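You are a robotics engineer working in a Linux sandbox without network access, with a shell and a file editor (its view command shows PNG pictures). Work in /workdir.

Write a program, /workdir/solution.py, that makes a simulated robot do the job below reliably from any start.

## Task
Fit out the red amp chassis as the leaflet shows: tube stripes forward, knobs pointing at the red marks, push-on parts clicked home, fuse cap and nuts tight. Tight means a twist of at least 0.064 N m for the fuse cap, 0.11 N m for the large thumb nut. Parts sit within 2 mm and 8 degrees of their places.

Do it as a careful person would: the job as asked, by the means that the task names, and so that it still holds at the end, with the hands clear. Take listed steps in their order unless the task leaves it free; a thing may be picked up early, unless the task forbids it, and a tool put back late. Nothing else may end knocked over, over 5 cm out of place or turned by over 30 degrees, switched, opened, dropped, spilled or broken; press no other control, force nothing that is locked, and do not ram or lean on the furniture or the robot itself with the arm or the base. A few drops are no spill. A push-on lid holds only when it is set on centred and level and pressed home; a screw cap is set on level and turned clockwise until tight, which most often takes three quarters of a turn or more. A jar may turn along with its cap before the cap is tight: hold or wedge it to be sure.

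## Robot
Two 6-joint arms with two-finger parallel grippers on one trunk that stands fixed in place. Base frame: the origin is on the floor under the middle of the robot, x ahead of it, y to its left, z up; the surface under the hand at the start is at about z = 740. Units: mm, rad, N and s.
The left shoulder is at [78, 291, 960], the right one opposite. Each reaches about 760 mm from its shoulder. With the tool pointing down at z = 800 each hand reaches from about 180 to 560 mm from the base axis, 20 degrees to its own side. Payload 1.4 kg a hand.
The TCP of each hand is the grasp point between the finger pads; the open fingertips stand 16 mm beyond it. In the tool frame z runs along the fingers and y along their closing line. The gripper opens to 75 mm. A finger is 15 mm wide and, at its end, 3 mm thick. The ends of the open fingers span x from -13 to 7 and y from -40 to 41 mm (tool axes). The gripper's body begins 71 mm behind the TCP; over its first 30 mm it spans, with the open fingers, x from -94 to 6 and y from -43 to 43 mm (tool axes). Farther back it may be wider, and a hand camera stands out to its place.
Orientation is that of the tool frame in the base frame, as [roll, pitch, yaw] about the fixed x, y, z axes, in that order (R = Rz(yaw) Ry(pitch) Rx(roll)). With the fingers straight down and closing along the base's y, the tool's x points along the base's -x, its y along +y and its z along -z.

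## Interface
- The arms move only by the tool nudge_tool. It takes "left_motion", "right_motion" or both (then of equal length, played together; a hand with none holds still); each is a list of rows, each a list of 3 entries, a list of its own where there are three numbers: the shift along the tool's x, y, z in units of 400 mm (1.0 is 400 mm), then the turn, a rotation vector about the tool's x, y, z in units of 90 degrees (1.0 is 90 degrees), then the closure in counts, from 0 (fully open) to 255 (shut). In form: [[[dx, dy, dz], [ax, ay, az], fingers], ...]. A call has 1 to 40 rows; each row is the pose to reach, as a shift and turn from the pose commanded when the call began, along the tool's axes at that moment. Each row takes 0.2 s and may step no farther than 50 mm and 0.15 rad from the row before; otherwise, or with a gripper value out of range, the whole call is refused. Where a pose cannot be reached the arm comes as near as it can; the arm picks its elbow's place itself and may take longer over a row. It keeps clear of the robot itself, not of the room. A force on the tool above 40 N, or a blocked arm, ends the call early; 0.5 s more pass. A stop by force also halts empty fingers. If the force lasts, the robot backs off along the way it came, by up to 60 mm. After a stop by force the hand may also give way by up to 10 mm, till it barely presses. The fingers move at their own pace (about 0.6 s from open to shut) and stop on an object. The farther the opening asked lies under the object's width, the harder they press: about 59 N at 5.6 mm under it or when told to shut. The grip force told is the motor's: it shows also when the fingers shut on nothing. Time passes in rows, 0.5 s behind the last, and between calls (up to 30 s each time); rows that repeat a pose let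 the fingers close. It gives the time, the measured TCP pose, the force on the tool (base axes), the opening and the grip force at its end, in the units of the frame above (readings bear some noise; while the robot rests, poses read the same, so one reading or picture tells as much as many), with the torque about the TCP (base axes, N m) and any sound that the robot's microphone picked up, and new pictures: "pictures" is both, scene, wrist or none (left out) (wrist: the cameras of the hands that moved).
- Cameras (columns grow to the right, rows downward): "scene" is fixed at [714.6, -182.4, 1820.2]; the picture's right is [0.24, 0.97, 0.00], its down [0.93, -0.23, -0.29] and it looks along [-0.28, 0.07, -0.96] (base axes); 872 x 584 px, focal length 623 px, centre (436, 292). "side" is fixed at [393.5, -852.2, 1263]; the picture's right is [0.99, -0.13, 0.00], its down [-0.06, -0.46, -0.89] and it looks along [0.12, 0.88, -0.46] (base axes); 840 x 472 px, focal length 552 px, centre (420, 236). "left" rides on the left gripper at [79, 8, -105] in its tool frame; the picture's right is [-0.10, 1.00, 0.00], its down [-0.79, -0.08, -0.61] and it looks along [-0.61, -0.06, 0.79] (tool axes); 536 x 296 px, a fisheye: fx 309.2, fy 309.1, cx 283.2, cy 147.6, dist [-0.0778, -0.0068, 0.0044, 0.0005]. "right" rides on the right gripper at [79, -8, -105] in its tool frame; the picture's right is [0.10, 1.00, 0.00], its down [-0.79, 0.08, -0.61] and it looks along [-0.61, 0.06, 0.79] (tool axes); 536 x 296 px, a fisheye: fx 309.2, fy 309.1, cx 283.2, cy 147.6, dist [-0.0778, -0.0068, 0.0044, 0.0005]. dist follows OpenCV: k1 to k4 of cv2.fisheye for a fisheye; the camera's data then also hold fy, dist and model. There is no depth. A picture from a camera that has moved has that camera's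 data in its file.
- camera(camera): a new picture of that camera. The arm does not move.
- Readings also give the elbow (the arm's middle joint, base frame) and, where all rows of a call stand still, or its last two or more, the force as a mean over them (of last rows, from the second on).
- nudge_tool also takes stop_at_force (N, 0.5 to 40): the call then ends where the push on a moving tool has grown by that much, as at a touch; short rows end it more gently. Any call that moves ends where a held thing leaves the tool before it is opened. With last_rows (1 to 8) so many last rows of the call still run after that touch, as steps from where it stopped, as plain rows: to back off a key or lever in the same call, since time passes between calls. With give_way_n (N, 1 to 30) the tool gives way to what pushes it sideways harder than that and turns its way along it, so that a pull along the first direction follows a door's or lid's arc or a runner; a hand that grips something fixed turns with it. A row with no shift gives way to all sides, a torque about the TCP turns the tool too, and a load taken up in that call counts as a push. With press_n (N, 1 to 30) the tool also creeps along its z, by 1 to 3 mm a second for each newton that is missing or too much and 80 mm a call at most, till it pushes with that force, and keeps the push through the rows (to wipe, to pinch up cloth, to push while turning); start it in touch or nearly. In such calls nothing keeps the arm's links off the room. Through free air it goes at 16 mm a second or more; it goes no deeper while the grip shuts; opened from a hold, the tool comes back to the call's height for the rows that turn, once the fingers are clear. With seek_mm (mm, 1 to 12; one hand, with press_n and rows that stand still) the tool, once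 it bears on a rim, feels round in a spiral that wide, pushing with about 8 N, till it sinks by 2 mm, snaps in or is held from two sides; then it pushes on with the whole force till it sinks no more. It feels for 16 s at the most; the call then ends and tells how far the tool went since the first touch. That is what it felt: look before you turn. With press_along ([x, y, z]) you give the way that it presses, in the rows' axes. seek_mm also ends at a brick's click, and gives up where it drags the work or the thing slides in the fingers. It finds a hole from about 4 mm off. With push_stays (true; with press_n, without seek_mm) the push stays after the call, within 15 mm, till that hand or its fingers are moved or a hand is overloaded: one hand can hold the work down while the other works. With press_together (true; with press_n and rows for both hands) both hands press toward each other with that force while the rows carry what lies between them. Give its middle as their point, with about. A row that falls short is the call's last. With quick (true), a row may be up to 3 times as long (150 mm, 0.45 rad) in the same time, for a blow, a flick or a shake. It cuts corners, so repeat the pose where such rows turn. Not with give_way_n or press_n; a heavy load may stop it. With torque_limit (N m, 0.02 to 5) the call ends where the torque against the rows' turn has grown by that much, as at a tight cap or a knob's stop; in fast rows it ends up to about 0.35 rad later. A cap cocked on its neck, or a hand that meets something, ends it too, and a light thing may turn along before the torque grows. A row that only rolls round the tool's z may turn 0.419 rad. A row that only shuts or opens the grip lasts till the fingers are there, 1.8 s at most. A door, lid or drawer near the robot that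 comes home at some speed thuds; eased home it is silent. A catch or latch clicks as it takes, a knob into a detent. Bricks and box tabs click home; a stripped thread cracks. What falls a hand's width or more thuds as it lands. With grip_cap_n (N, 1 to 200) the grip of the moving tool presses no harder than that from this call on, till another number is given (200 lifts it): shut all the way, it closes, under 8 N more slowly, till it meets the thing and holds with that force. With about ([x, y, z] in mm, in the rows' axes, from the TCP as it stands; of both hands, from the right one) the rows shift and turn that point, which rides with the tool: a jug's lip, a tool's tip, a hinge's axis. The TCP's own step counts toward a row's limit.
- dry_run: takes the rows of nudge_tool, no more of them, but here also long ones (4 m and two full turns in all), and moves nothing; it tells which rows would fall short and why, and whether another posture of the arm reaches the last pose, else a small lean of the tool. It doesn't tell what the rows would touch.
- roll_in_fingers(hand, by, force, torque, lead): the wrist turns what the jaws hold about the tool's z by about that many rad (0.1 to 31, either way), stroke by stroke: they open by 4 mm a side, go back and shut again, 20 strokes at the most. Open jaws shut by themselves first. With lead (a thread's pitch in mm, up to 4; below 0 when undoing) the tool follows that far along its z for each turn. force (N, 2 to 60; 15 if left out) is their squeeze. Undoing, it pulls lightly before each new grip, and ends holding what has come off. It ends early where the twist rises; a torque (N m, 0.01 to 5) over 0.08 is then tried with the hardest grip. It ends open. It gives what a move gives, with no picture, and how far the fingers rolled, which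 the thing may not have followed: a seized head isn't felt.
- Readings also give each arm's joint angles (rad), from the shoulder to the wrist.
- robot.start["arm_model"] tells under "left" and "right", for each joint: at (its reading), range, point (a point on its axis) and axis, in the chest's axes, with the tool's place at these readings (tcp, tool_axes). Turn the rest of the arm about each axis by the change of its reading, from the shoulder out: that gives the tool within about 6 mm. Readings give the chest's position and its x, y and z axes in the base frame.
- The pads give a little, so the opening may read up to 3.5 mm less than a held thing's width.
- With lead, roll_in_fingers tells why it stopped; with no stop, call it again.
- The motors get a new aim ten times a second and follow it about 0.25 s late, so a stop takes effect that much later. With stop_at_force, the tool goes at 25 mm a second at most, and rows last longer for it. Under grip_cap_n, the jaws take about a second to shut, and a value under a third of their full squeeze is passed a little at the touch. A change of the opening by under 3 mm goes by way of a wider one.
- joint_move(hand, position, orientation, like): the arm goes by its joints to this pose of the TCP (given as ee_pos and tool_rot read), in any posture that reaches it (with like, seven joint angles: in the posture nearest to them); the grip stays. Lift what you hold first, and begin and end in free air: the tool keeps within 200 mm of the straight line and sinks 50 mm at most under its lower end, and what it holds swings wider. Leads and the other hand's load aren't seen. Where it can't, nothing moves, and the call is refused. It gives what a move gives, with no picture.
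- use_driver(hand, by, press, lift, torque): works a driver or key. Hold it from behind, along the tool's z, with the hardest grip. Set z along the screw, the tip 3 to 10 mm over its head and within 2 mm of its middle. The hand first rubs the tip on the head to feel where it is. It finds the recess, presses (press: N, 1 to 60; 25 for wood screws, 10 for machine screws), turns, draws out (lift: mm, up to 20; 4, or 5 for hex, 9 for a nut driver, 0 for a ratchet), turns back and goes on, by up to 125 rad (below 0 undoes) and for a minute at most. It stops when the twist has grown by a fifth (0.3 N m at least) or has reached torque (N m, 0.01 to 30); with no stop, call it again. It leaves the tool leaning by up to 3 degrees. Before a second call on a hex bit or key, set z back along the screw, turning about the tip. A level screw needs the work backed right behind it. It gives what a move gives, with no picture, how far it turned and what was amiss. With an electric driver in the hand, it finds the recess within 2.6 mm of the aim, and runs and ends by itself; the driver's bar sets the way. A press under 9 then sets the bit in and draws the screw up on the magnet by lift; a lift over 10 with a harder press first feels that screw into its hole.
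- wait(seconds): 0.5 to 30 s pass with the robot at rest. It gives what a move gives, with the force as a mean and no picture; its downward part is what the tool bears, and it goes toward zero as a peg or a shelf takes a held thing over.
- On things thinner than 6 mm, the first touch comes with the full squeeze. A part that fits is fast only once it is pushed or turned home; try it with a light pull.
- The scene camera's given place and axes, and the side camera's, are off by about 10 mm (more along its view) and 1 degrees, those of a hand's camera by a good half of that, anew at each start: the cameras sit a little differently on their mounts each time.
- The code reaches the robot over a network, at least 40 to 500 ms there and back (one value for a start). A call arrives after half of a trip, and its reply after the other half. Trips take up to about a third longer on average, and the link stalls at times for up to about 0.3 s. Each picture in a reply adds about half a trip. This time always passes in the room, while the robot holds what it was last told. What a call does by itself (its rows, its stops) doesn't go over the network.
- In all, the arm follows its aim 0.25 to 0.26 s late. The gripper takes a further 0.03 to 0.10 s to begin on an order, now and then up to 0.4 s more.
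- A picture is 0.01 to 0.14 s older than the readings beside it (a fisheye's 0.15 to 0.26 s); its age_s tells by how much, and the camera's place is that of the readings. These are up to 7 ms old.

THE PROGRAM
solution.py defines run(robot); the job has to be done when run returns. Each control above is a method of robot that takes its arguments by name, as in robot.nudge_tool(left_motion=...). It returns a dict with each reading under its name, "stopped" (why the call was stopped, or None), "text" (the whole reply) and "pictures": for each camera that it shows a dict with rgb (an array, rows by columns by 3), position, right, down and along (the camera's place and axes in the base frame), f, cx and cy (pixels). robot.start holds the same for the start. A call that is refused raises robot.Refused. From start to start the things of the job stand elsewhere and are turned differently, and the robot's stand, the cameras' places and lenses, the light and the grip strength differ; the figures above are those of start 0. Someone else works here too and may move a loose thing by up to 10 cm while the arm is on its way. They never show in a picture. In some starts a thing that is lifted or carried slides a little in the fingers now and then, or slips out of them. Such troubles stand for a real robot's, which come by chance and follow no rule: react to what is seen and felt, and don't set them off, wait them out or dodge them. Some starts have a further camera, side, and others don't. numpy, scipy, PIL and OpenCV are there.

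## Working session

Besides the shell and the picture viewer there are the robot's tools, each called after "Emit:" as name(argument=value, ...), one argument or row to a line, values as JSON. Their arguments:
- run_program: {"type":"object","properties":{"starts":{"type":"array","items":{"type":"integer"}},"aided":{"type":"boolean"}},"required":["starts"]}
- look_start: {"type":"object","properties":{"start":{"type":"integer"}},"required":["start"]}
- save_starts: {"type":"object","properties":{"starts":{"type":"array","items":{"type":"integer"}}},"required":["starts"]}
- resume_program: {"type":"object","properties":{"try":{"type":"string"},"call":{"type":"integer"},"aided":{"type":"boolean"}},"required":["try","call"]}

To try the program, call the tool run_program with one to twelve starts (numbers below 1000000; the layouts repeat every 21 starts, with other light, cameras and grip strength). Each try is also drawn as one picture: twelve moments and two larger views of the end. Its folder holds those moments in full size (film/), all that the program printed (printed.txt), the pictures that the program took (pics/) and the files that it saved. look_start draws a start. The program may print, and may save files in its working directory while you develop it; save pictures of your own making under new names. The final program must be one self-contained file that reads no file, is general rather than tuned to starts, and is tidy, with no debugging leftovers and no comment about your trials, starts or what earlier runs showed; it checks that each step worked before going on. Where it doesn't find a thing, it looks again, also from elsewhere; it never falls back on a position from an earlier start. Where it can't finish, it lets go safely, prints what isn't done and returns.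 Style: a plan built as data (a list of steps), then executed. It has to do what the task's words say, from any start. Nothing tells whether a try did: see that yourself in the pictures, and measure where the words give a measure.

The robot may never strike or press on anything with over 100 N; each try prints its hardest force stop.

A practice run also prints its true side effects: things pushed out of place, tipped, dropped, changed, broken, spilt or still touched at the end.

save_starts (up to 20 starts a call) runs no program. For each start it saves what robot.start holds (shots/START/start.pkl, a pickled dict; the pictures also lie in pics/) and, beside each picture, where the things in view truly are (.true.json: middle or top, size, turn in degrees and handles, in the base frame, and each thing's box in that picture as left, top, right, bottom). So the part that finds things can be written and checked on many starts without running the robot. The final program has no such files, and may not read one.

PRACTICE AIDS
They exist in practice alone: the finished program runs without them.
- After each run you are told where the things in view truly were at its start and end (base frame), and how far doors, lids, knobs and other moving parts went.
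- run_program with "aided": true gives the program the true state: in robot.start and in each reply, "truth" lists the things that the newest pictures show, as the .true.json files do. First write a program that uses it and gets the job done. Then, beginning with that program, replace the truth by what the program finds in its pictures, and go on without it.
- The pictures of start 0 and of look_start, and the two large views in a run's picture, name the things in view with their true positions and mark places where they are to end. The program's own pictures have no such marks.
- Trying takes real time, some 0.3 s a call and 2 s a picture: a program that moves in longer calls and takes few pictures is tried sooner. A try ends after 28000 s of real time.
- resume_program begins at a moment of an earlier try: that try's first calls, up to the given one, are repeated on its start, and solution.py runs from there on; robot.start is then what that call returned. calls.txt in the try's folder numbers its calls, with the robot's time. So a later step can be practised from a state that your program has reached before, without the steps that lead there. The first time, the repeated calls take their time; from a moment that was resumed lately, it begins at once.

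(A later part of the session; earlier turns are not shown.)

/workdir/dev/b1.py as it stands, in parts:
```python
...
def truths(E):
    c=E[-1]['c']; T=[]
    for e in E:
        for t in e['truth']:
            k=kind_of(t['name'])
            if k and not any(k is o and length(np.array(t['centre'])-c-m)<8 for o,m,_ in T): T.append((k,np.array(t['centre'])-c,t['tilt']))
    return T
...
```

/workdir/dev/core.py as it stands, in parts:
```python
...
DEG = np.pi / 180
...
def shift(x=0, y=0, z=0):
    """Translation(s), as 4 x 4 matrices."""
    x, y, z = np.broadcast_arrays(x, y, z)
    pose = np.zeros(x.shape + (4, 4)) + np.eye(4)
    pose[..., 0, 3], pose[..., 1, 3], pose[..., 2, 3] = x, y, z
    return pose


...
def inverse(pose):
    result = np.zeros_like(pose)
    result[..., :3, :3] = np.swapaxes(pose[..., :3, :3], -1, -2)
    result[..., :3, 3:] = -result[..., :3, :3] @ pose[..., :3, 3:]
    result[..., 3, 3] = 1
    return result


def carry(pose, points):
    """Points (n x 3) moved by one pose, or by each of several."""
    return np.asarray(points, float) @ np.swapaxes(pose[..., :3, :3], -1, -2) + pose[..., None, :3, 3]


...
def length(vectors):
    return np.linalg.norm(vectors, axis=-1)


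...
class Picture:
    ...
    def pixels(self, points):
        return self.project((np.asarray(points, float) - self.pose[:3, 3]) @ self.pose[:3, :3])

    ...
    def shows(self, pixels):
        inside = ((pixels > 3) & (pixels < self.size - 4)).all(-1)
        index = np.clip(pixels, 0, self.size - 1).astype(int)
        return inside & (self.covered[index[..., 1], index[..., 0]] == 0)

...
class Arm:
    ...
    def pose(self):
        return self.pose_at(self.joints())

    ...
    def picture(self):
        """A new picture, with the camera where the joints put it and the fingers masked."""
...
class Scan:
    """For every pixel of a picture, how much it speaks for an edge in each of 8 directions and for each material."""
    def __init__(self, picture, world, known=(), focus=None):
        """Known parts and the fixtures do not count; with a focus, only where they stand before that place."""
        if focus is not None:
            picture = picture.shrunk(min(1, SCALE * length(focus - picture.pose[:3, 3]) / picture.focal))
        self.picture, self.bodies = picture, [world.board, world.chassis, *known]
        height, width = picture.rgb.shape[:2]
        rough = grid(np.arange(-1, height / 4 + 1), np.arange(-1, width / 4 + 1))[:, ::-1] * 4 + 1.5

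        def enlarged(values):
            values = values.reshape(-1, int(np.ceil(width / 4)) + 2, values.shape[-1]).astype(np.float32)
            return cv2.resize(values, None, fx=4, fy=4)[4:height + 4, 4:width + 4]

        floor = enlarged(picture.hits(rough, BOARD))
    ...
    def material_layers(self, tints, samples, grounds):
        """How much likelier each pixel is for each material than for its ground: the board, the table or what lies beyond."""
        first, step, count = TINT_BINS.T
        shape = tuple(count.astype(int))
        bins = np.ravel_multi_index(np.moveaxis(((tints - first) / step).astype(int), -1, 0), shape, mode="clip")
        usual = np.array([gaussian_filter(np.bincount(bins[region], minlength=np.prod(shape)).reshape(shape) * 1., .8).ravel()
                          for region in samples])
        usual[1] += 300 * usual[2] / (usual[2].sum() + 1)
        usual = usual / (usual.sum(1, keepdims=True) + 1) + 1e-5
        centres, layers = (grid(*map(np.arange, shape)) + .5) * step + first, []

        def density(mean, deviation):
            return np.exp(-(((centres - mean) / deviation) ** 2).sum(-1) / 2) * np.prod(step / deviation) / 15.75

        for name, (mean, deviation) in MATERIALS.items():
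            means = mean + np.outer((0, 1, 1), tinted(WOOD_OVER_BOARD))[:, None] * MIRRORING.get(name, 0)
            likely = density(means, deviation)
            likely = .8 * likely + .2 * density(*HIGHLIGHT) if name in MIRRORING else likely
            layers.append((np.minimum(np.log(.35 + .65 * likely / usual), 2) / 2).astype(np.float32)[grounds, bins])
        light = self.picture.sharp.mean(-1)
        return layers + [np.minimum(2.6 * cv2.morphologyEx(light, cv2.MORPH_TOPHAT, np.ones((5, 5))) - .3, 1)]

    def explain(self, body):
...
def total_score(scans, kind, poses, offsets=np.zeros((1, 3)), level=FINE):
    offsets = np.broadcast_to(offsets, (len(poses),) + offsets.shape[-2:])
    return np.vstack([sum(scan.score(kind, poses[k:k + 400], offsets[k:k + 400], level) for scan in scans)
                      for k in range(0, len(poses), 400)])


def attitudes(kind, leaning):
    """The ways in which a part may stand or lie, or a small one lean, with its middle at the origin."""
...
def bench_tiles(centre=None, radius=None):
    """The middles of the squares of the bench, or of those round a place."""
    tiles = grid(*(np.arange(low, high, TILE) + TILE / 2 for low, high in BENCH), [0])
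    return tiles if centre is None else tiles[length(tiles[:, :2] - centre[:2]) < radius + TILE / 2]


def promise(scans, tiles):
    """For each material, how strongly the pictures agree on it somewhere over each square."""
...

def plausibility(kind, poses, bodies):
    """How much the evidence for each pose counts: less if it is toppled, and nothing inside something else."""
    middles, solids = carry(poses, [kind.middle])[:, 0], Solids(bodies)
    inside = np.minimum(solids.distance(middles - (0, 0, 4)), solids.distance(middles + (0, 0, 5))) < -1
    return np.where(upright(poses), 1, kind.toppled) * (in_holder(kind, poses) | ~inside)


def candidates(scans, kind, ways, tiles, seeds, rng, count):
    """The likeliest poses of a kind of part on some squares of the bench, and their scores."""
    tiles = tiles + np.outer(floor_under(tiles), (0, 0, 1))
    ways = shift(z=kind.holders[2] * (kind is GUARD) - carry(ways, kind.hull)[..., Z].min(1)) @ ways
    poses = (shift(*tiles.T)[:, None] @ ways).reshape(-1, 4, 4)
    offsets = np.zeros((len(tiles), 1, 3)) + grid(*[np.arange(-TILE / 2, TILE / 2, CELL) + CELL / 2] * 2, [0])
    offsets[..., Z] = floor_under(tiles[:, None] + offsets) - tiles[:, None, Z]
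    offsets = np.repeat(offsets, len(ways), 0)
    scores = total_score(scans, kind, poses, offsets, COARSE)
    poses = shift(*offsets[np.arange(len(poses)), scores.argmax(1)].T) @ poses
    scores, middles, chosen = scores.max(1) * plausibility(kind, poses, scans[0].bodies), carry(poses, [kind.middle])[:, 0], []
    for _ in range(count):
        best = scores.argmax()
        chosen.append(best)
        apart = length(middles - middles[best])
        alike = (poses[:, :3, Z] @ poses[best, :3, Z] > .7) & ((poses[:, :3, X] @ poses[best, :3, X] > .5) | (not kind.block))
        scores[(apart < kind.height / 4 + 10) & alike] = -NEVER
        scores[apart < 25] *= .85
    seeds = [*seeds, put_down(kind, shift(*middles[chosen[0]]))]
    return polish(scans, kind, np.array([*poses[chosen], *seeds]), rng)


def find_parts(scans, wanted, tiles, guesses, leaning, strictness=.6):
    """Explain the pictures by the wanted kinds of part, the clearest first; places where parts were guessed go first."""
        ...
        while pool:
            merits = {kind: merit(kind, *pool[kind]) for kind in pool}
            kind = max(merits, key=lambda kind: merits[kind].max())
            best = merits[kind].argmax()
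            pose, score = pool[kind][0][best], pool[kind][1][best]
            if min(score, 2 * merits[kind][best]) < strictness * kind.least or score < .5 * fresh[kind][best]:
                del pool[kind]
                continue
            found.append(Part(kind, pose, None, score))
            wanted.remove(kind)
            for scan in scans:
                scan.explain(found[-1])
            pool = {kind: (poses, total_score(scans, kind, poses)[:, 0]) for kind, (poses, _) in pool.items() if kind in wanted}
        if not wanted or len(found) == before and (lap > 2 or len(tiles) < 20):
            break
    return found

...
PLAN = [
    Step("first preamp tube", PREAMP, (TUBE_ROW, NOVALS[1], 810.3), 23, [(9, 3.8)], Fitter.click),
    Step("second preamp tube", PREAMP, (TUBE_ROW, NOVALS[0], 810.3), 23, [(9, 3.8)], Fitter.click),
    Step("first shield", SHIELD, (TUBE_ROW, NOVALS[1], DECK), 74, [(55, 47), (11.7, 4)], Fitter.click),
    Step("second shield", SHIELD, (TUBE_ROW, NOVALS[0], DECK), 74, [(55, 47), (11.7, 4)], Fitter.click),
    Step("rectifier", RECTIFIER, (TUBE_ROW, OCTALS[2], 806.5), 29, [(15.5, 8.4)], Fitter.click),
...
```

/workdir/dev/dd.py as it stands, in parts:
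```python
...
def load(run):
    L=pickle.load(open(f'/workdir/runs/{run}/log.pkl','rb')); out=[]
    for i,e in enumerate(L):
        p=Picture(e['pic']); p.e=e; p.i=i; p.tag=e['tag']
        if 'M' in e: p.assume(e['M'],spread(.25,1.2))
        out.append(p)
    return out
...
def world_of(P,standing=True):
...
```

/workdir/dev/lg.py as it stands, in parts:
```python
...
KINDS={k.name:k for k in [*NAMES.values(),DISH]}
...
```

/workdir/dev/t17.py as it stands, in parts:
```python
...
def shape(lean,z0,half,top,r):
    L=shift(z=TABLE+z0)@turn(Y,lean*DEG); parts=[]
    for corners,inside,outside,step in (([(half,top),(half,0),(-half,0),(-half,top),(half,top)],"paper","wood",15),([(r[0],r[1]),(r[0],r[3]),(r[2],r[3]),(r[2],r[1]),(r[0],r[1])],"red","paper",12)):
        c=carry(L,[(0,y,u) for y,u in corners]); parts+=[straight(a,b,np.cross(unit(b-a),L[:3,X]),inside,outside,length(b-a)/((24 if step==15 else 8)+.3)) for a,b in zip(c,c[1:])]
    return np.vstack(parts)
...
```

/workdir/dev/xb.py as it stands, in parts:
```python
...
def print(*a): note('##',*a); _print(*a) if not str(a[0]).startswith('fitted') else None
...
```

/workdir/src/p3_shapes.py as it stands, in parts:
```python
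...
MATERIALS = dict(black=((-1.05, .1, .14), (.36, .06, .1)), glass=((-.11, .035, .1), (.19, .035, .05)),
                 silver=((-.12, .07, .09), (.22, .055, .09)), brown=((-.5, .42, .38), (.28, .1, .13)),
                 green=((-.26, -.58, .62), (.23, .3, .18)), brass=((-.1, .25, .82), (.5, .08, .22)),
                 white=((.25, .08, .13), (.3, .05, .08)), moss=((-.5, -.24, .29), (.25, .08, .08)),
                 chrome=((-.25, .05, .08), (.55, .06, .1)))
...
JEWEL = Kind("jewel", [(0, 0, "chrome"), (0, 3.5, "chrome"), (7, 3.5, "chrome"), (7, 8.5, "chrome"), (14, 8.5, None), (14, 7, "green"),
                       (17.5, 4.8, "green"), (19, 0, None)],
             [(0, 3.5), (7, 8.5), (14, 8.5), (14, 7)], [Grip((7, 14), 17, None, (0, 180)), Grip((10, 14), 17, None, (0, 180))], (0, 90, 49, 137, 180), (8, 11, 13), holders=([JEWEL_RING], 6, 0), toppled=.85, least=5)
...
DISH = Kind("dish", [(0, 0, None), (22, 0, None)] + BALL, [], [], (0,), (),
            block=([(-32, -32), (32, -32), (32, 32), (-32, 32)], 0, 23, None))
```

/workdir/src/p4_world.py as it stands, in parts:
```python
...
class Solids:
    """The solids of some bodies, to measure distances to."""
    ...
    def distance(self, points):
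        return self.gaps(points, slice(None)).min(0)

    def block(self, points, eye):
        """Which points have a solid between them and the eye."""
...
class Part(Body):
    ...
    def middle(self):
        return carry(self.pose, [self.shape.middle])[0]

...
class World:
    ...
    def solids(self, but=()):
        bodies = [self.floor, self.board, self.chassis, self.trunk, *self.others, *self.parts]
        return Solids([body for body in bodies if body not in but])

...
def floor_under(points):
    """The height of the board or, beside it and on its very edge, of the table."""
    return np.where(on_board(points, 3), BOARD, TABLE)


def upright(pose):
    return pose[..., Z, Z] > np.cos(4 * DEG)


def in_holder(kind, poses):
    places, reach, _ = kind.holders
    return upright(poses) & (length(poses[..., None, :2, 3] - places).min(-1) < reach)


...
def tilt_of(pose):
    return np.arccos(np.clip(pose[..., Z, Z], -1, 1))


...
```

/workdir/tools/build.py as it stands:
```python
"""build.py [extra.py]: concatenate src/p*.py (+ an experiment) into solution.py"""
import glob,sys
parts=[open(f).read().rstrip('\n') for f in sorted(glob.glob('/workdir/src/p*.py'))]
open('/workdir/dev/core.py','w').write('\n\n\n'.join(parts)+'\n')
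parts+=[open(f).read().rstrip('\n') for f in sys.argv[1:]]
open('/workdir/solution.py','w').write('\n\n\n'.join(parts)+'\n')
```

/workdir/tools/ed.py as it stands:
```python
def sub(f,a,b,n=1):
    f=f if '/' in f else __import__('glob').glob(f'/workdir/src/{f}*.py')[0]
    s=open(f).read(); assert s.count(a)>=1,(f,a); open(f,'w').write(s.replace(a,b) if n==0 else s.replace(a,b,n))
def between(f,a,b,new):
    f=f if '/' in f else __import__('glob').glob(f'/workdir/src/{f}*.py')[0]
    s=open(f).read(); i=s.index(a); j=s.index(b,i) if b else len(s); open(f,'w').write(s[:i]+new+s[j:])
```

View /workdir/v/t.png

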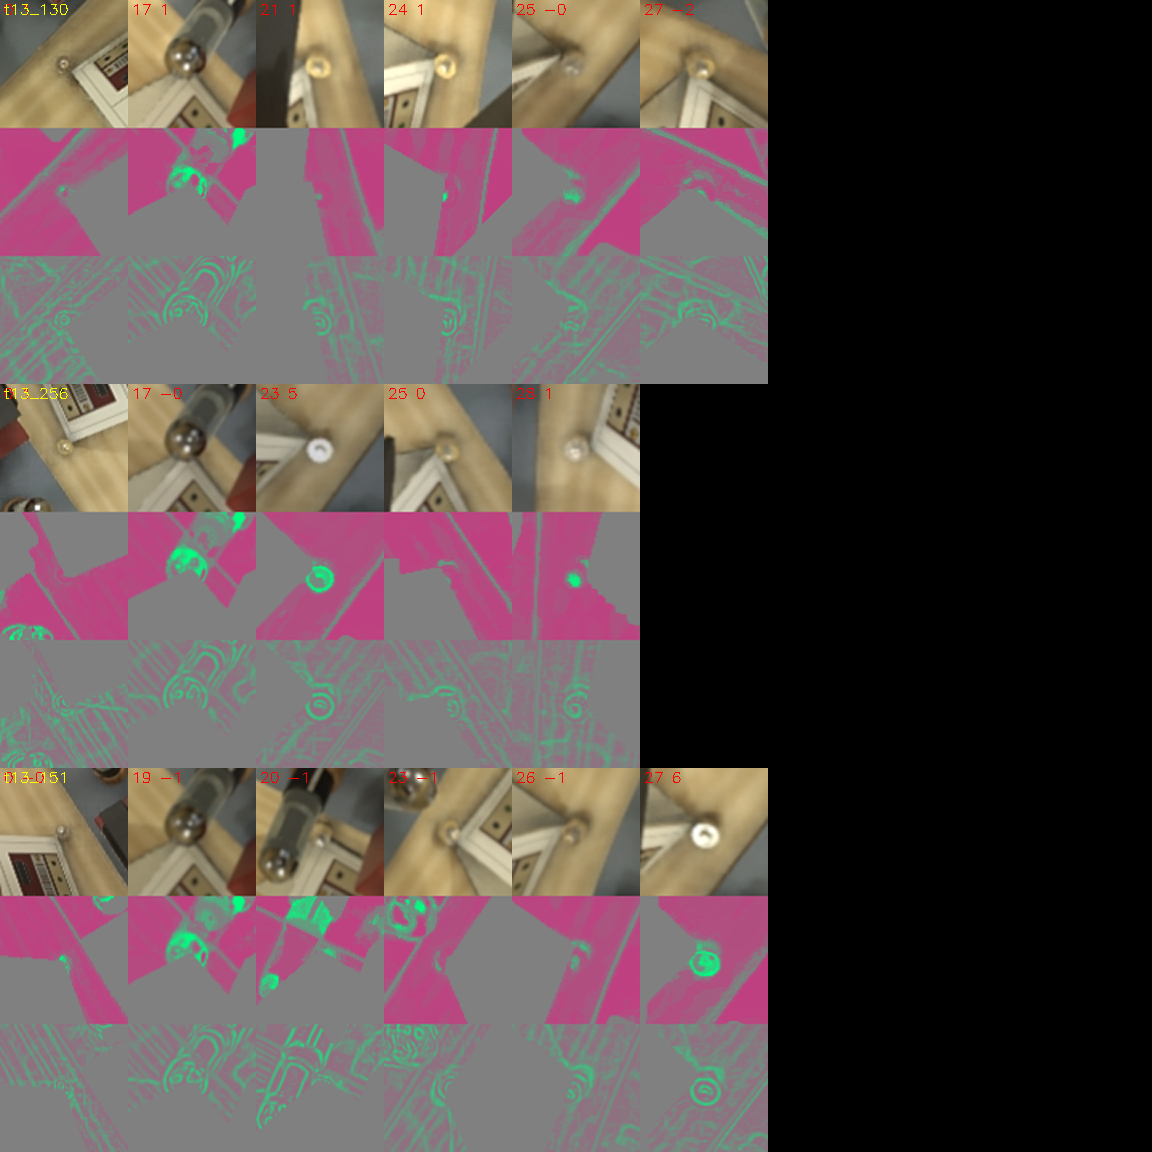

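```bash
cd /workdir && cat > dev/b5.py <<'E'
"""b5.py : jewel true/false scores in surveys and close looks"""
from b1 import *
def one(f):
    cv2.setNumThreads(1); E=pickle.load(open(f,'rb')); w=world_of([e for e in E if 'parts' in e][-1]); w.parts=[]; P=[picture(e) for e in E]; c='/tmp/found_'+f[-7:]
    if not os.path.exists(c): pickle.dump([(p.shape.name,p.pose) for p in find_parts([Scan(p,w,[]) for p in P],[s.kind for s in PLAN]+[DISH],bench_tiles(),[],False)],open(c,'wb'))
    w.parts=[Part(KINDS[n],p,None,20) for n,p in pickle.load(open(c,'rb')) if n!='jewel']; m=[m for k,m,t in truths(E) if k is JEWEL][0]
    F=find_parts([Scan(p,w,w.parts) for p in P],[JEWEL]*4,bench_tiles(),[],False,.2)
    return f[-10:-4]+' '+' '.join(('TRUE %.1f t%.0f'%(p.score,tilt_of(p.pose)/DEG) if length(p.middle-m)<9 else '%.1f(%d,%d t%.0f)'%(p.score,*p.middle[:2],tilt_of(p.pose)/DEG)) for p in F)
def close(f):
    cv2.setNumThreads(1); s=''; seen=[]
    for name,centre,E,res in pickle.load(open(f,'rb')):
        if name!='jewel' or sum(length(c-centre)<25 for c in seen)>=2: continue
        seen.append(centre); w=world_of(E[-1]); P=[picture(e) for e in E]; T=[(m,t) for k,m,t in truths(E) if k is JEWEL]
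        near=[o for o in w.parts if o.shape is JEWEL]; rest=[o for o in w.parts if o not in near]
        for p in find_parts([Scan(p,w,rest,centre) for p in P],[JEWEL],bench_tiles(centre,32),near,len(P)>2,.1):
            s+=(' TRUE %.1f/%d t%.0f/%d d%.1f'%(p.score,len(P),tilt_of(p.pose)/DEG,T[0][1],length(p.middle-T[0][0])) if T and length(p.middle-T[0][0])<9 else ' %.1f/%d(%d,%d)'%(p.score,len(P),*p.middle[:2]))
    return s and f[-10:-4]+s
if __name__=='__main__':
    with mp.Pool(2) as pool:
        if 's' in sys.argv[1]:
            for s in pool.imap(one,[glob.glob('bench/s_*_%s.pkl'%n)[0] for n in '130 151 256 108 135 136 157 138'.split()]): print(s)
        if 'c' in sys.argv[1]:
            for s in pool.imap(close,sorted(glob.glob('bench/i_*.pkl'))): s and print(s)
E
cd dev; time python3 b5.py sc; grep -v "  pic\|near \|slid" ../runs/025_start283/trace.txt | awk '/==== step 11/,0' | grep "inspected\|##\|plan\|held\|shut" | cut -c1-200 | head -40
```

```text
04_130 4.2(-50,-367 t137) 3.1(44,-170 t49) 1.9(101,478 t137) 1.0(73,-457 t90)
04_151 TRUE 4.6 t180 3.5(47,-170 t137) 2.7(-191,-64 t137) 1.7(71,-457 t137)
04_256 TRUE 8.9 t180 2.8(30,252 t137) 2.7(-192,-59 t137) 3.8(-190,62 t133)
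03_108 TRUE 58.3 t49 1.9(-191,-62 t137) 1.9(-190,61 t137) 4.4(-98,-39 t158)
09_135 4.6(-91,188 t180) 1.8(-101,-298 t0) 2.0(29,478 t137) 2.4(-192,-59 t53)
10_136 TRUE 23.2 t137 2.5(30,475 t137) 1.8(97,-459 t137) 1.7(-192,-61 t137)
10_157 TRUE 23.5 t137 6.4(-155,-113 t137) 2.0(-101,-300 t0) 2.3(-191,-62 t90)
12_138 TRUE 10.3 t90 3.3(-10,-457 t90) 2.7(-156,-114 t137) 2.4(33,-429 t137)
01_253 TRUE 20.4/2 t0/0 d1.2
03_255 TRUE 18.2/2 t49/49 d1.1
04_130 1.8/3(-97,-302) 2.3/3(-74,-300)
04_256 0.8/3(-75,-299) 2.8/3(-105,-293)
05_131 TRUE 20.7/2 t0/0 d1.3
05_152 TRUE 20.9/2 t0/0 d0.9
06_258 TRUE 22.9/2 t0/0 d0.5
08_260 TRUE 16.2/2 t0/0 d0.6 0.8/3(102,-120)
18_123 TRUE 14.7/2 t0/0 d1.9 TRUE 20.9/2 t0/0 d2.8
 533 1052s inspected jewel[  14.  -371.5  749.1] t137 y-36 -> jewel[  14.3 -371.5  749.8] t137 y-37 | true-est [-0.3 -0.5 -0.8] t137 y178 score 5
 602 1225s inspected jewel[ 196.4 -362.2  749.3] t132 y-54 -> None
 609 1244s inspected jewel[-100.3 -301.2  758.5] t0 y1 -> None
 616 1257s inspected jewel[ 234.6 -362.   748.6] t87 y-13 -> None
 626 1281s inspected jewel[ 31.4 479.  749.3] t145 y25 -> jewel[ 30.9 480.8 749.3] t145 y-0 | true-est [ -16.9 -852.8   -0.3] t137 y178 score 5
 682 1417s inspected jewel[  69.2 -172.8  758.2] t104 y11 -> jewel[  52.6 -174.9  758.3] t110 y27 | true-est [ -38.6 -197.1   -9.3] t137 y178 score 3
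 692 1440s inspected jewel[-191.8   59.5  758.3] t153 y34 -> None
 700 1465s inspected jewel[ 126.  -339.   749.1] t136 y-5 -> None
 700 1465s plan pick right cost 12.3 final False width 20 FETCH grasp at [-5.2  0.9  1.7] pick pitch 10
 709 1499s    shut 15 N open 17.4
 710 1500s plan carry right cost 32.8 final False width 19 tool pitch 18 to [-175.  -323.5  765.1] t137
 713 1511s    held jewel[-176.1 -330.2  781. ] t137 y-90 | true-est [ 0.1  1.2 -2. ] t129 y162 open 17.4
 724 1529s inspected jewel[-174.6 -331.1  758.1] t137 y-90 -> jewel[-177.6 -341.7  758.5] t137 y23 | true-est [-0.4  0.7 -0.5] t138 y155 score 10
 724 1529s plan pick right cost 24.5 final False width 17 tool pitch 20 to [-104.8 -413.2  748.5] t90 grasp at [-10.8   0.    2.2] pick pitch 27
 732 1550s    shut 15 N open 16.2
 733 1551s plan carry right cost 22.7 final False width 17 tool pitch 20 to [-104.8 -413.2  748.5] t90
 736 1560s    held jewel[-100.5 -405.3  772.8] t90 y60 | true-est [-0.5  2.3  0.2] t91 y-124 open 16.2
 748 1582s inspected jewel[-100.2 -404.6  748.5] t90 y60 -> jewel[-109.2 -398.9  748.4] t90 y59 | true-est [ 0.2  1.9 -0.4] t90 y-123 score 16
 748 1582s plan pick right cost 14.7 final False width 17 tool pitch 31 to [-100.  -412.2  742.6] t49 grasp at [-12.3   0.   15.6] pick pitch 10
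 755 1599s    shut 15 N open 15.9
 756 1600s plan carry right cost 13.4 final False width 17 tool pitch 31 to [-100.  -412.2  742.6] t49
 759 1608s    held jewel[ -99.5 -405.   772.8] t49 y90 | true-est [ 0.5  3.  -0.8] t49 y-103 open 15.9
 770 1626s inspected jewel[ -99.4 -404.5  748.9] t49 y90 -> jewel[ -98.4 -405.3  748.9] t50 y92 | true-est [ 1.4  2.3 -0.9] t49 y-103 score 21
 770 1626s plan pick right cost 5.8 final True width 17 tool pitch 20 to [-68.6 -75.1 807.5] t0 grasp at [-0.6  0.  25.6] pick pitch 30
 779 1645s    shut 15 N open 15.8
 780 1647s plan carry right cost 4.3 final True width 17 tool pitch 20 to [-68.6 -75.1 807.5] t0
 784 1661s    held jewel[-68.1 -75.9 836.6] t0 y-60 | true-est [ 3.1 -3.1  3.4] t2 y103 open 15.8
 785 1663s    shut 45 N open 15.4
 799 1683s    shut 20 N open 0.1
 811 1702s ## pilot jewel: it does not click home
 811 1702s plan pick right cost 5.0 final True width 17 tool pitch 0 to [-68.4 -75.  807.5] t0 grasp at [ 1.4 -0.4 25. ] pick pitch 1
 818 1716s    shut 45 N open 0.0
 820 1718s ## pilot jewel: it did not come up in the fingers
 820 1718s plan pick right cost 7.2 final True width 17 tool pitch 10 to [-68.4 -75.  807.5] t0 grasp at [ 0.5  0.3 25.3] pick pitch 11
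 829 1737s    shut 45 N open 0.9
 831 1740s ## pilot jewel: it did not come up in the fingers
 831 1740s plan pick left cost 8.8 final True width 17 tool pitch 40 to [-68.3 -75.  807.5] t0 grasp at [-1.1 -4.  25.5] pick pitch 40
 843 1775s    shut 45 N open 0.0
 845 1778s ## pilot jewel: it did not come up in the fingers
 845 1778s plan pick right cost 10.1 final True width 17 tool pitch 0 to [-68.4 -75.1 807.5] t0 grasp at [ 0.7 -1.3 25. ] pick pitch 0
real	2m11.192s
user	4m9.199s
sys	0m1.655s
```

```bash
cd /workdir && sed -n 1,58p src/p3* | grep -v "^$" | cut -c1-200; grep -v "  pic\|near \|slid" runs/025_start281/trace.txt | awk '/==== step 11/,0' | grep "inspected\|##\|plan\|held\|shut\|settled" | cut -c1-170 | head -12; grep -v "  pic\|near \|slid" runs/025_start277/trace.txt | awk '/==== step 11/,0' | grep "inspected\|##\|plan\|held\|shut" | cut -c1-170 | head -24
```

```text
# ---------------------------------------------------------------- shapes
TABLE, BOARD, DECK = 740., 749., 806.
TABLE_EDGE = -258
TUBE_ROW, PANEL_ROW = -10.2, -68.3
NOVAL_TOP, OCTAL_TOP = 817.7, 820.9
NOVALS, OCTALS, SHAFTS, POSTS = (138., 90.), (8., -46., -103.), (110., 50., -10.), (50., -152.)
LAMP, FUSE_HOLDER = -75., -135.
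GREY = (1 / 3, 1 / 3, 1 / 3)
BIG_RINGS, SMALL_RINGS = [(50, -235), (50, -310), (-25, -310)], [(30, 300), (30, 235)]
FUSE_STAND, JEWEL_RING, NUT_PINS = (-25, -235), (-100, -300), [(-160, -200), (-160, -260)]
def box(x0, x1, y0, y1, z0, z1):
    """A solid: its middle, its half sizes along x and y, a radius added to those, its half height."""
    return [(x0 + x1) / 2, (y0 + y1) / 2, (z0 + z1) / 2, abs(x1 - x0) / 2, abs(y1 - y0) / 2, 0, (z1 - z0) / 2]
def post(x, y, radius, z0, z1):
    return [x, y, (z0 + z1) / 2, 0, 0, radius, (z1 - z0) / 2]
@dataclass(eq=False)
class Fixture:
    """A shape whose edges are the same from every side."""
    samples: np.ndarray
    solids: list
    def outline(self, eye):
        return self.samples
def chassis_shape():
    parts = [straight((x, -160, DECK), (x, 160, DECK), (way, 0, 0), "cream", "red") for x, way in ((-94.3, 1), (-41.6, -1))]
    parts += [straight((-90, side * 165.2, DECK), (-46, side * 165.2, DECK), (0, -side, 0), "cream", "red", 4) for side in (1, -1)]
    parts += [circle((TUBE_ROW, y, OCTAL_TOP), 16.8, "white", "shade") for y in OCTALS[:2]]
    parts += [circle((TUBE_ROW, y, NOVAL_TOP), 11.85, "white", "shade") for y in NOVALS]
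    for y in OCTALS:
        parts.append(np.delete(circle((TUBE_ROW, y, OCTAL_TOP), 3.6, "black", "white", 8), 4, 0))
        parts += [edges((TUBE_ROW, y, OCTAL_TOP) + 8.73 * spokes(8, np.pi / 8), np.eye(3)[k], np.eye(3)[1 - k], "ink", "white", 1.2)
                  for k in (0, 1)]
    for y in OCTALS + NOVALS:
        parts.append(straight((-29.4, y, DECK), (-35.4, y, DECK), (0, 1, 0), "white", "red", 2, 1.6))
        parts.append(edges((-37.7 if y in OCTALS else -34.8, y, DECK), (0, 1, 0), (1, 0, 0), "white", "red"))
    for y in SHAFTS:
        out = turn(Z, np.r_[-5:0, 1:6] * 26.8 * DEG)[:, :3, X]
        parts.append(edges((PANEL_ROW, y, DECK) + 20 * out, out, np.cross([0, 0, 1], out), "ink", "cream", .4))
        parts += [straight((-42.9, y + side * 3.6, DECK), (-47.3, y + side * 1.1, DECK), (0, -side, 0), "mark", "cream", 2.5)
                  for side in (1, -1)]
    solids = [box(-95, 95, -170, 170, BOARD, DECK), box(36, 90, -147, -53, DECK, 872), box(40, 86, -38, 32, DECK, 858),
              post(66, 100, 18, DECK, 855), post(PANEL_ROW, LAMP, 8.5, DECK, 814.5),
              post(PANEL_ROW, FUSE_HOLDER, 9, DECK, 817), post(PANEL_ROW, FUSE_HOLDER, 6, DECK, 824)]
    solids += [post(TUBE_ROW, y, 17, DECK, OCTAL_TOP) for y in OCTALS] + [post(TUBE_ROW, y, 12, DECK, NOVAL_TOP) for y in NOVALS]
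    solids += [post(PANEL_ROW, y, 3, DECK, 820) for y in SHAFTS]
    solids += [post(TUBE_ROW, y, radius, DECK, top) for y in POSTS for radius, top in ((5, 920), (2.5, 933))]
    return Fixture(np.vstack(parts), solids)
 177  436s inspected jewel[-101.5 -299.5  758.5] t0 y-18 -> None
 224  587s inspected jewel[ 124.5 -165.3  749.5] t0 y-11 -> jewel[ 125.9 -165.8  749.2] t0 y-23 | true-est [ 0.1 -0.2 -0.2] t0 y-137 score 18
 224  587s plan pick right cost 44.1 final False width 20 FETCH grasp at [-3.7 -6.6 21.9] pick pitch 37
 227  602s    settled pick 0.2deg [-0.2  0.6 -0.8]
 233  614s ## pilot jewel: the hand is held off its place
 239  627s inspected jewel[ 126.4 -166.3  749.1] t0 y-24 -> jewel[ 127.  -166.2  749.7] t0 y-7 | true-est [-1.   0.2 -0.7] t0 y-137 score 12
 239  627s plan pick right cost 46.7 final False width 20 FETCH grasp at [-6.  -5.5 22.2] pick pitch 39
 239  627s ## pilot jewel: out of reach
 244  636s inspected jewel[ 127.  -166.2  749.7] t0 y-7 -> jewel[ 126.5 -166.9  749.7] t0 y8 | true-est [-0.5  0.9 -0.7] t0 y-137 score 13
 244  636s ## pilot jewel: no way to take the jewel
 248  646s inspected jewel[ 126.5 -166.9  749.7] t0 y8 -> jewel[ 126.3 -167.1  749.9] t0 y-41 | true-est [-0.3  1.1 -0.9] t0 y-137 score 11
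 248  646s plan pick right cost 46.4 final False width 20 FETCH grasp at [-1.8 -7.5 22.1] pick pitch 37
 192  436s inspected jewel[-153.1 -115.9  758.1] t134 y6 -> jewel[-141.2  -64.5  759.1] t133 y32 | true-est [ 279.2 -137.5  -10.1] t180 y77 score 5
 238  571s inspected jewel[-153.5 -117.5  758.3] t147 y36 -> jewel[-142.1  -63.2  757.6] t134 y62 | true-est [ 280.1 -138.8   -8.6] t180 y77 score 5
 244  594s inspected jewel[-184.7 -117.2  758.1] t162 y-179 -> jewel[-194.4  -63.7  758.5] t112 y78 | true-est [ 332.4 -138.3   -9.5] t180 y77 score 4
 250  609s inspected jewel[ 112.1 -449.2  749.6] t114 y-31 -> jewel[ 109.4 -451.1  748.8] t105 y-48 | true-est [ 28.6 249.1   0.2] t180 y77 score 5
 257  632s inspected jewel[ 36.7 476.8 749.3] t147 y40 -> None
 264  662s inspected jewel[-171.5 -117.2  758.1] t164 y-170 -> None
 311  808s inspected jewel[-152.5 -116.4  758.3] t153 y13 -> None
 318  835s inspected jewel[-177.9  112.4  759.1] t25 y-53 -> None
 325  856s inspected jewel[  71.1 -455.5  749.4] t126 y-92 -> jewel[  68.4 -450.3  749.1] t127 y-63 | true-est [ 69.6 248.3  -0.1] t180 y77 score 4
 325  856s ## pilot jewel: no way to take the jewel
 331  874s inspected jewel[-141.2  -64.5  759.1] t133 y32 -> jewel[-143.4  -63.2  757.7] t163 y-32 | true-est [ 281.4 -138.8   -8.7] t180 y77 score 6
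 377 1000s inspected jewel[-152.5 -115.9  758.1] t140 y28 -> None
 383 1013s inspected jewel[  71.  -450.4  749.1] t139 y-19 -> jewel[  67.9 -449.7  748.7] t139 y-6 | true-est [ 70.1 247.7   0.3] t180 y77 score 4
 389 1031s inspected jewel[-186.  -115.2  758.2] t159 y24 -> None
 395 1050s inspected jewel[-192.1  -64.3  758.3] t127 y42 -> jewel[-191.6  -63.3  758. ] t146 y12 | true-est [ 329.6 -138.7   -9. ] t180 y77 score 3
 395 1050s ## pilot jewel: no way to take the jewel
 401 1075s inspected jewel[-143.4  -63.2  757.7] t163 y-32 -> jewel[-141.9  -62.7  758. ] t164 y-60 | true-est [ 279.9 -139.3   -9. ] t180 y77 score 3
 447 1206s inspected jewel[-154.  -116.5  758.3] t153 y20 -> None
 453 1226s inspected jewel[ -80.5 -304.7  758.1] t160 y137 -> None
 460 1254s inspected jewel[ 31.3 479.5 749.3] t150 y-22 -> jewel[ 31.8 478.4 749.2] t150 y-44 | true-est [ 106.2 -680.4   -0.2] t180 y77 score 4
 467 1285s inspected jewel[-186.  -116.5  758.3] t148 y164 -> jewel[-194.9  -64.3  758.2] t104 y60 | true-est [ 332.9 -137.7   -9.2] t180 y77 score 4
 513 1424s inspected jewel[ 138.4 -207.9  749.1] t164 y-159 -> jewel[ 157.6 -206.4  749. ] t159 y121 | true-est [-19.6   4.4  -0. ] t180 y77 score 11
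 513 1424s ## pilot jewel: no way to take the jewel
 517 1435s inspected jewel[ 157.6 -206.4  749. ] t159 y121 -> jewel[ 157.7 -201.3  749. ] t159 y139 | true-est [-19.7  -0.7  -0. ] t180 y77 score 9
```

```bash
cd /workdir && cat > dev/b6.py <<'E'
"""b6.py : split jewel scores (edge, chrome+, chrome-, green) at true and false places"""
from b1 import *
FALSE=[(-191,-62),(-190,61),(-142,-64),(-155,-114),(30,478),(72,-456),(-100,-300),(45,-172),(-50,-367),(157,-206),(110,-450)]
def split(S,pose):
    out=[]; keep=[s.maps for s in S]; ch=8+list(MATERIALS).index('chrome'); gr=8+list(MATERIALS).index('green')
    for sel,f in ((slice(0,8),lambda a:a),(ch,lambda a:np.maximum(a,0)),(ch,lambda a:np.minimum(a,0)),(gr,lambda a:np.maximum(a,0)),(gr,lambda a:np.minimum(a,0))):
        for s,m in zip(S,keep): s.maps=np.zeros_like(m); s.maps[:,sel]=f(m[:,sel])
        out.append(total_score(S,JEWEL,pose[None])[0,0])
    for s,m in zip(S,keep): s.maps=m
    return np.array(out)
def one(n):
    cv2.setNumThreads(1); f=glob.glob('bench/s_*_%s.pkl'%n)[0]; E=pickle.load(open(f,'rb')); w=world_of([e for e in E if 'parts' in e][-1]); m,t=[(m,t) for k,m,t in truths(E) if k is JEWEL][0]
    w.parts=[Part(KINDS[n],p,None,20) for n,p in pickle.load(open('/tmp/found_'+f[-7:],'rb')) if n!='jewel']; P=[picture(e) for e in E]; sol=w.solids([w.floor]); s=f[-10:-4]; fs=[]
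    for k,c in enumerate([m]+[np.r_[p,floor_under(np.r_[p,0])+9] for p in FALSE]):
        Q=sorted([p for p in P if p.fisheye and p.shows(p.pixels(c[None]))[0] and carry(inverse(p.pose),[c])[0,2]>0 and not sol.block(c[None]+(0,0,6),p.pose[:3,3])[0]],key=lambda p:length(p.pose[:3,3]-c))[:3]
        if len(Q)<2: continue
        S=[Scan(p,w,w.parts,c) for p in Q]; S2=[copy.copy(x) for x in S]
        for x in S2: x.maps=x.maps.copy()
        F=find_parts(S2,[JEWEL],bench_tiles(c,20),[Part(JEWEL,shift(*c-JEWEL.middle),None,5)],False,.1)
        if k==0: s+=' truth %s t%d: '%(m[:2],t)+(' '.join('d%.0f t%.0f %.1f %s'%(length(p.middle-m),tilt_of(p.pose)/DEG,p.score,split(S,p.pose)) for p in F))
        else: fs+=[(p.score,'%.1f(%d,%d)%s'%(p.score,*p.middle[:2],split(S,p.pose))) for p in F if length(p.middle-m)>9]
    return s+'\n      '+' '.join(x[1] for x in sorted(fs)[::-1][:3])
if __name__=='__main__':
    with mp.Pool(2) as pool:
        for s in pool.imap(one,'130 151 256 108 135 156 136 157 138 260'.split()): print(s)
E
cd dev; python3 - <<'E'
from b5 import *
with mp.Pool(2) as pool:
    for s in pool.imap(one,[glob.glob('bench/s_*_%s.pkl'%n)[0] for n in '156 260'.split()]): print(s)
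E
time python3 b6.py
```

```text
09_156 9.1(-152,-116 t137) TRUE 5.4 t0 4.8(-100,-300 t0) 5.1(-90,188 t180)
08_260 TRUE 25.9 t0 3.8(70,-450 t137) 1.6(-192,-60 t137) TRUE 3.8 t140
04_130 truth [ 138. -202.] t180: d25 t137 7.4 [-0.7  6.5  0.   0.  -0.3]
      5.3(165,-185)[-1.9  6.3  0.   0.   0. ] 3.0(-96,-68)[0.4 1.8 0.  0.  0. ] 2.6(-99,-300)[2.6 0.  0.  0.  0. ]
04_151 truth [ 138. -202.] t180: d1 t180 5.9 [ 2.5  2.4 -1.   0.   0. ]
      4.3(72,-457)[-0.2  1.5  0.   0.   0. ] 4.3(46,-170)[-2.9  6.1 -0.5  0.   0. ] 4.1(-153,-115)[ 3.4  1.1 -0.5  0.   0. ]
04_256 truth [ 138. -202.] t180: d1 t180 10.9 [ 7.1  2.  -1.3  0.   0. ]
      4.4(-192,-61)[1.9 2.5 0.  0.  0. ] 3.5(48,-170)[-2.5  4.3 -0.9  0.   0. ] 2.6(32,472)[ 0.5  1.3 -0.5  0.  -0.3]
03_108 truth [ 160. -324.] t49: d1 t49 26.1 [11.4  0.9 -0.3 14.1  0. ]
      4.2(-191,-62)[1.  3.2 0.  0.  0. ] 3.1(-117,-268)[ 2.5  0.  -0.5  0.   0. ] 3.0(-191,60)[ 0.5  2.2  0.   0.  -0.3]
09_135 truth [ 156. -293.] t90: d8 t90 2.7 [0.1 1.3 0.  0.  0. ]
      2.4(91,-451)[1.2 0.6 0.  0.  0. ] 2.3(91,-451)[1.2 0.6 0.  0.  0. ] 1.7(-95,-47)[-0.8  1.5 -0.3  0.   0. ]
09_156 truth [ 156. -293.] t90: d2 t90 5.9 [1.9 0.9 0.  3.1 0. ]
      7.5(-100,-301)[7.5 0.  0.  0.  0. ] 6.1(-152,-116)[ 4.   2.  -0.8  0.   0. ] 3.2(115,-447)[2.6 0.6 0.  0.  0. ]
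10_136 truth [  14. -372.] t137: d1 t137 6.0 [ 2.6  4.3 -1.5  0.6  0. ]
      4.8(33,471)[-0.1  4.1 -0.   0.  -1.3] 2.1(-190,61)[0.7 0.5 0.  0.  0. ] 1.8(-119,-260)[1.3 0.  0.  0.  0. ]
10_157 truth [  14. -372.] t137: d3 t137 8.2 [-2.4  7.8 -0.1  0.   0. ]
      5.7(-155,-114)[ 5.4  1.5 -1.2  0.   0. ] 4.9(-195,-62)[ 2.5  3.1 -0.7  0.   0. ] 3.9(59,471)[ 1.4  3.3 -0.4  0.  -0.6]
12_138 truth [  -4. -465.] t90: d1 t90 10.5 [ 3.4  3.7 -0.3  3.9 -0.2]
      3.8(-156,-115)[ 1.6  1.4 -0.2  0.   0. ] 3.7(-192,-61)[0.4 1.2 0.  0.  0. ] 2.6(44,-438)[1.3 1.4 0.  0.  0. ]
08_260 truth [ 126. -166.] t0: d1 t0 15.9 [ 4.3  0.6 -0.2  8.9  0. ]
      4.8(-153,-113)[ 3.7  0.5 -0.3  0.  -0.3] 2.8(71,-452)[0.8 0.8 0.  0.  0. ] 2.5(-12,-373)[-1.2  1.9  0.   0.   0. ]
real	0m47.664s
user	1m26.820s
sys	0m5.114s
```

```bash
cd /workdir && cat > /tmp/e2.py <<'E'
from ed import *
sub('p7','[world.board, world.chassis, *known]','[world.board, world.chassis, *world.others, *known]')
between('p7','def plausibility','def candidates','''def roominess(kind, poses, bodies):
    """From 1 where a part has room at a pose, down to 0 where its middle would be inside something else."""
    gaps = Solids(bodies).distance(carry(poses, [kind.middle])[:, 0])
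    return np.clip((gaps + 1) / min(kind.radius or kind.height, kind.height / 2), in_holder(kind, poses), 1)


def plausibility(kind, poses, bodies):
    """How much the evidence for each pose counts: less if it is toppled or has no room."""
    return np.where(upright(poses), 1, kind.toppled) * roominess(kind, poses, bodies)


''')
sub('p7','''            found.append(Part(kind, pose, None, score))''','''            found.append(Part(kind, pose, None, score * roominess(kind, pose[None], scans[0].bodies)[0]))''')
sub('p7','''        for name, (mean, deviation) in MATERIALS.items():''','''        light = self.picture.sharp.mean(-1)
        glitter = np.minimum(cv2.morphologyEx(light, cv2.MORPH_GRADIENT, np.ones((5, 5))) / .5, 1) ** 2
        for name, (mean, deviation) in MATERIALS.items():''')
sub('p7','''            layers.append((np.minimum(np.log(.35 + .65 * likely / usual), 2) / 2).astype(np.float32)[grounds, bins])
        light = self.picture.sharp.mean(-1)
''','''            layer = (np.minimum(np.log(.35 + .65 * likely / usual), 2) / 2).astype(np.float32)[grounds, bins]
            layers.append((np.maximum(layer, 0) + .5) * glitter - .4 if name == "chrome" else layer)
''')
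E
PYTHONPATH=tools python3 /tmp/e2.py && python3 tools/build.py && cd dev && python3 b6.py && python3 b5.py s
```

```text
04_130 truth [ 138. -202.] t180: d2 t137 5.0 [ 6.3  0.3 -1.6  0.   0. ]
      2.6(-99,-300)[2.6 0.  0.  0.  0. ] 1.9(-32,-386)[ 3.9  0.  -0.5  0.  -0.4] 1.9(-190,80)[-0.5  3.5 -0.   0.   0. ]
04_151 truth [ 138. -202.] t180: d1 t180 6.8 [ 3.1  1.6 -1.5  0.   0. ]
      2.2(-153,-116)[ 2.1  2.1 -0.5  0.   0. ] 2.2(73,-453)[0.8 1.3 0.  0.  0. ] 2.0(56,483)[1.6 0.7 0.  0.  0. ]
04_256 truth [ 138. -202.] t180: d1 t137 7.8 [ 7.5  1.8 -1.6  0.  -0.6]
      2.4(-186,85)[2.4 0.9 0.  0.  0. ] 1.4(-191,-65)[ 2.   0.2 -0.1  0.   0. ] 1.2(124,-460)[-0.1  0.  -0.   0.  -0.5]
03_108 truth [ 160. -324.] t49: d1 t49 25.1 [12.6  0.  -0.9 13.5 -0.2]
      1.9(128,-456)[ 1.   0.  -0.2  0.   0. ] 1.5(-191,-62)[ 0.7  3.1 -0.2  0.   0. ] 1.5(-94,-301)[ 0.8  0.  -0.1  0.   0. ]
09_135 truth [ 156. -293.] t90: d1 t90 2.3 [1.5 1.2 0.  0.  0. ]
      1.3(104,-456)[0.6 0.  0.  0.  0. ] 0.8(25,484)[0.5 0.2 0.  0.  0. ] 0.7(84,-450)[-0.   0.  -0.1  0.  -0.2]
09_156 truth [ 156. -293.] t90: d2 t90 5.0 [0.6 1.1 0.  1.9 0. ]
      7.5(-100,-301)[7.5 0.  0.  0.  0. ] 2.4(-153,-116)[ 3.7  1.1 -0.2  0.  -0.3] 1.6(30,479)[-0.7  0.9  0.   0.   0. ]
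10_136 truth [  14. -372.] t137: d2 t137 5.0 [ 1.3  3.3 -0.9  0.6  0. ]
      1.0(41,481)[0.7 0.  0.  0.  0. ] 0.8(-161,-110)[ 1.5  0.  -0.2  0.   0. ] 0.7(-187,-44)[0.1 1.1 0.  0.  0. ]
10_157 truth [  14. -372.] t137: d4 t137 7.7 [ 0.6  6.7 -0.8  0.   0. ]
      3.0(-155,-114)[ 5.9  1.5 -1.2  0.  -0.3] 2.2(53,475)[-0.2  2.5 -0.2  0.   0. ] 1.6(-194,-62)[ 2.2  1.9 -0.1  0.   0. ]
12_138 truth [  -4. -465.] t90: d1 t90 11.5 [ 4.2  3.2 -0.   4.1  0. ]
      1.5(-156,-115)[ 1.7  0.5 -0.3  0.  -0.5] 1.4(-100,-298)[ 1.   0.   0.   0.  -0.9] 1.1(-191,-63)[ 0.7  0.6  0.   0.  -0.7]
08_260 truth [ 126. -166.] t0: d1 t0 16.4 [4.8 0.8 0.  9.1 0. ]
      2.2(30,479)[ 1.8  0.  -0.   0.   0. ] 2.0(-152,-112)[ 2.2  0.9 -0.1  0.  -0.3] 1.2(69,-452)[ 1.1  0.1 -0.1  0.   0. ]
04_130 2.7(-100,-299 t0) 2.1(-185,81 t137) 1.1(-175,111 t137) 0.7(-191,-62 t136)
04_151 TRUE 5.5 t180 1.9(73,-452 t137) 1.3(-191,-65 t137) 1.3(180,474 t92)
04_256 TRUE 9.6 t180 1.2(-152,109 t137) 1.1(-190,65 t137) 1.0(-187,97 t49)
03_108 TRUE 59.8 t49 1.2(-149,106 t137) 2.6(-186,87 t131) 1.3(-191,62 t90)
09_135 TRUE 2.5 t137 1.8(-101,-298 t0) 0.8(-164,-113 t180) 0.7(-150,107 t137)
10_136 TRUE 10.4 t180 2.1(-174,106 t180) 0.8(-192,-63 t137) 1.2(-151,106 t158)
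10_157 TRUE 22.2 t137 2.8(-156,-112 t137) 2.0(-101,-300 t0) 1.9(-192,-62 t137)
12_138 TRUE 11.5 t90 2.4(-151,105 t137) 1.7(-170,106 t49) 0.9(-155,-115 t137)
```

```bash
cd /workdir/dev && cat > t18.py <<'E'
from b1 import *
def one(n):
    cv2.setNumThreads(1); f=glob.glob('bench/s_*_%s.pkl'%n)[0]; E=pickle.load(open(f,'rb')); w=world_of([e for e in E if 'parts' in e][-1]); m,t=[(m,t) for k,m,t in truths(E) if k is JEWEL][0]
    w.parts=[Part(KINDS[n],p,None,20) for n,p in pickle.load(open('/tmp/found_'+f[-7:],'rb')) if n!='jewel']; S=[Scan(picture(e),w,w.parts) for e in E]; T=bench_tiles()
    pr=promise(S,T)[JEWEL.materials].max(0); k=length(T[:,:2]-m[:2]).argmin(); t0=time.process_time()
    poses,scores=candidates(S,JEWEL,attitudes(JEWEL,False),T,[],np.random.default_rng(0),24); s=scores*plausibility(JEWEL,poses,S[0].bodies); d=length(carry(poses,[JEWEL.middle])[:,0]-m)
    return n,'rank',(pr>pr[k]).sum(),'%.0fs'%(time.process_time()-t0),' '.join('#%d:%.1f%s'%(j,s[j],'T'*int(d[j]<9)) for j in np.argsort(-s)[:6])
with mp.Pool(2) as pool:
    for s in pool.imap(one,'130 151 256 135 156 136'.split()): print(*s)
E
python3 t18.py
```

```text
130 rank 47 10s #1:1.7 #18:1.5 #15:1.4 #0:1.3T #12:1.0 #17:0.9
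151 rank 3 10s #0:4.1T #4:2.1 #23:1.4 #19:1.2 #5:1.0 #14:0.9
256 rank 26 10s #0:8.0T #1:3.4T #24:3.4T #17:1.6 #7:1.3 #3:1.2
135 rank 12 10s #1:2.9 #0:2.8 #19:1.9T #10:1.6T #8:1.5 #2:0.9
156 rank 7 10s #0:6.1 #24:5.9 #9:5.5T #1:4.3 #6:4.3 #5:4.3
136 rank 0 10s #0:9.0T #11:2.0 #21:1.9 #6:1.9T #9:1.6 #14:1.3
```

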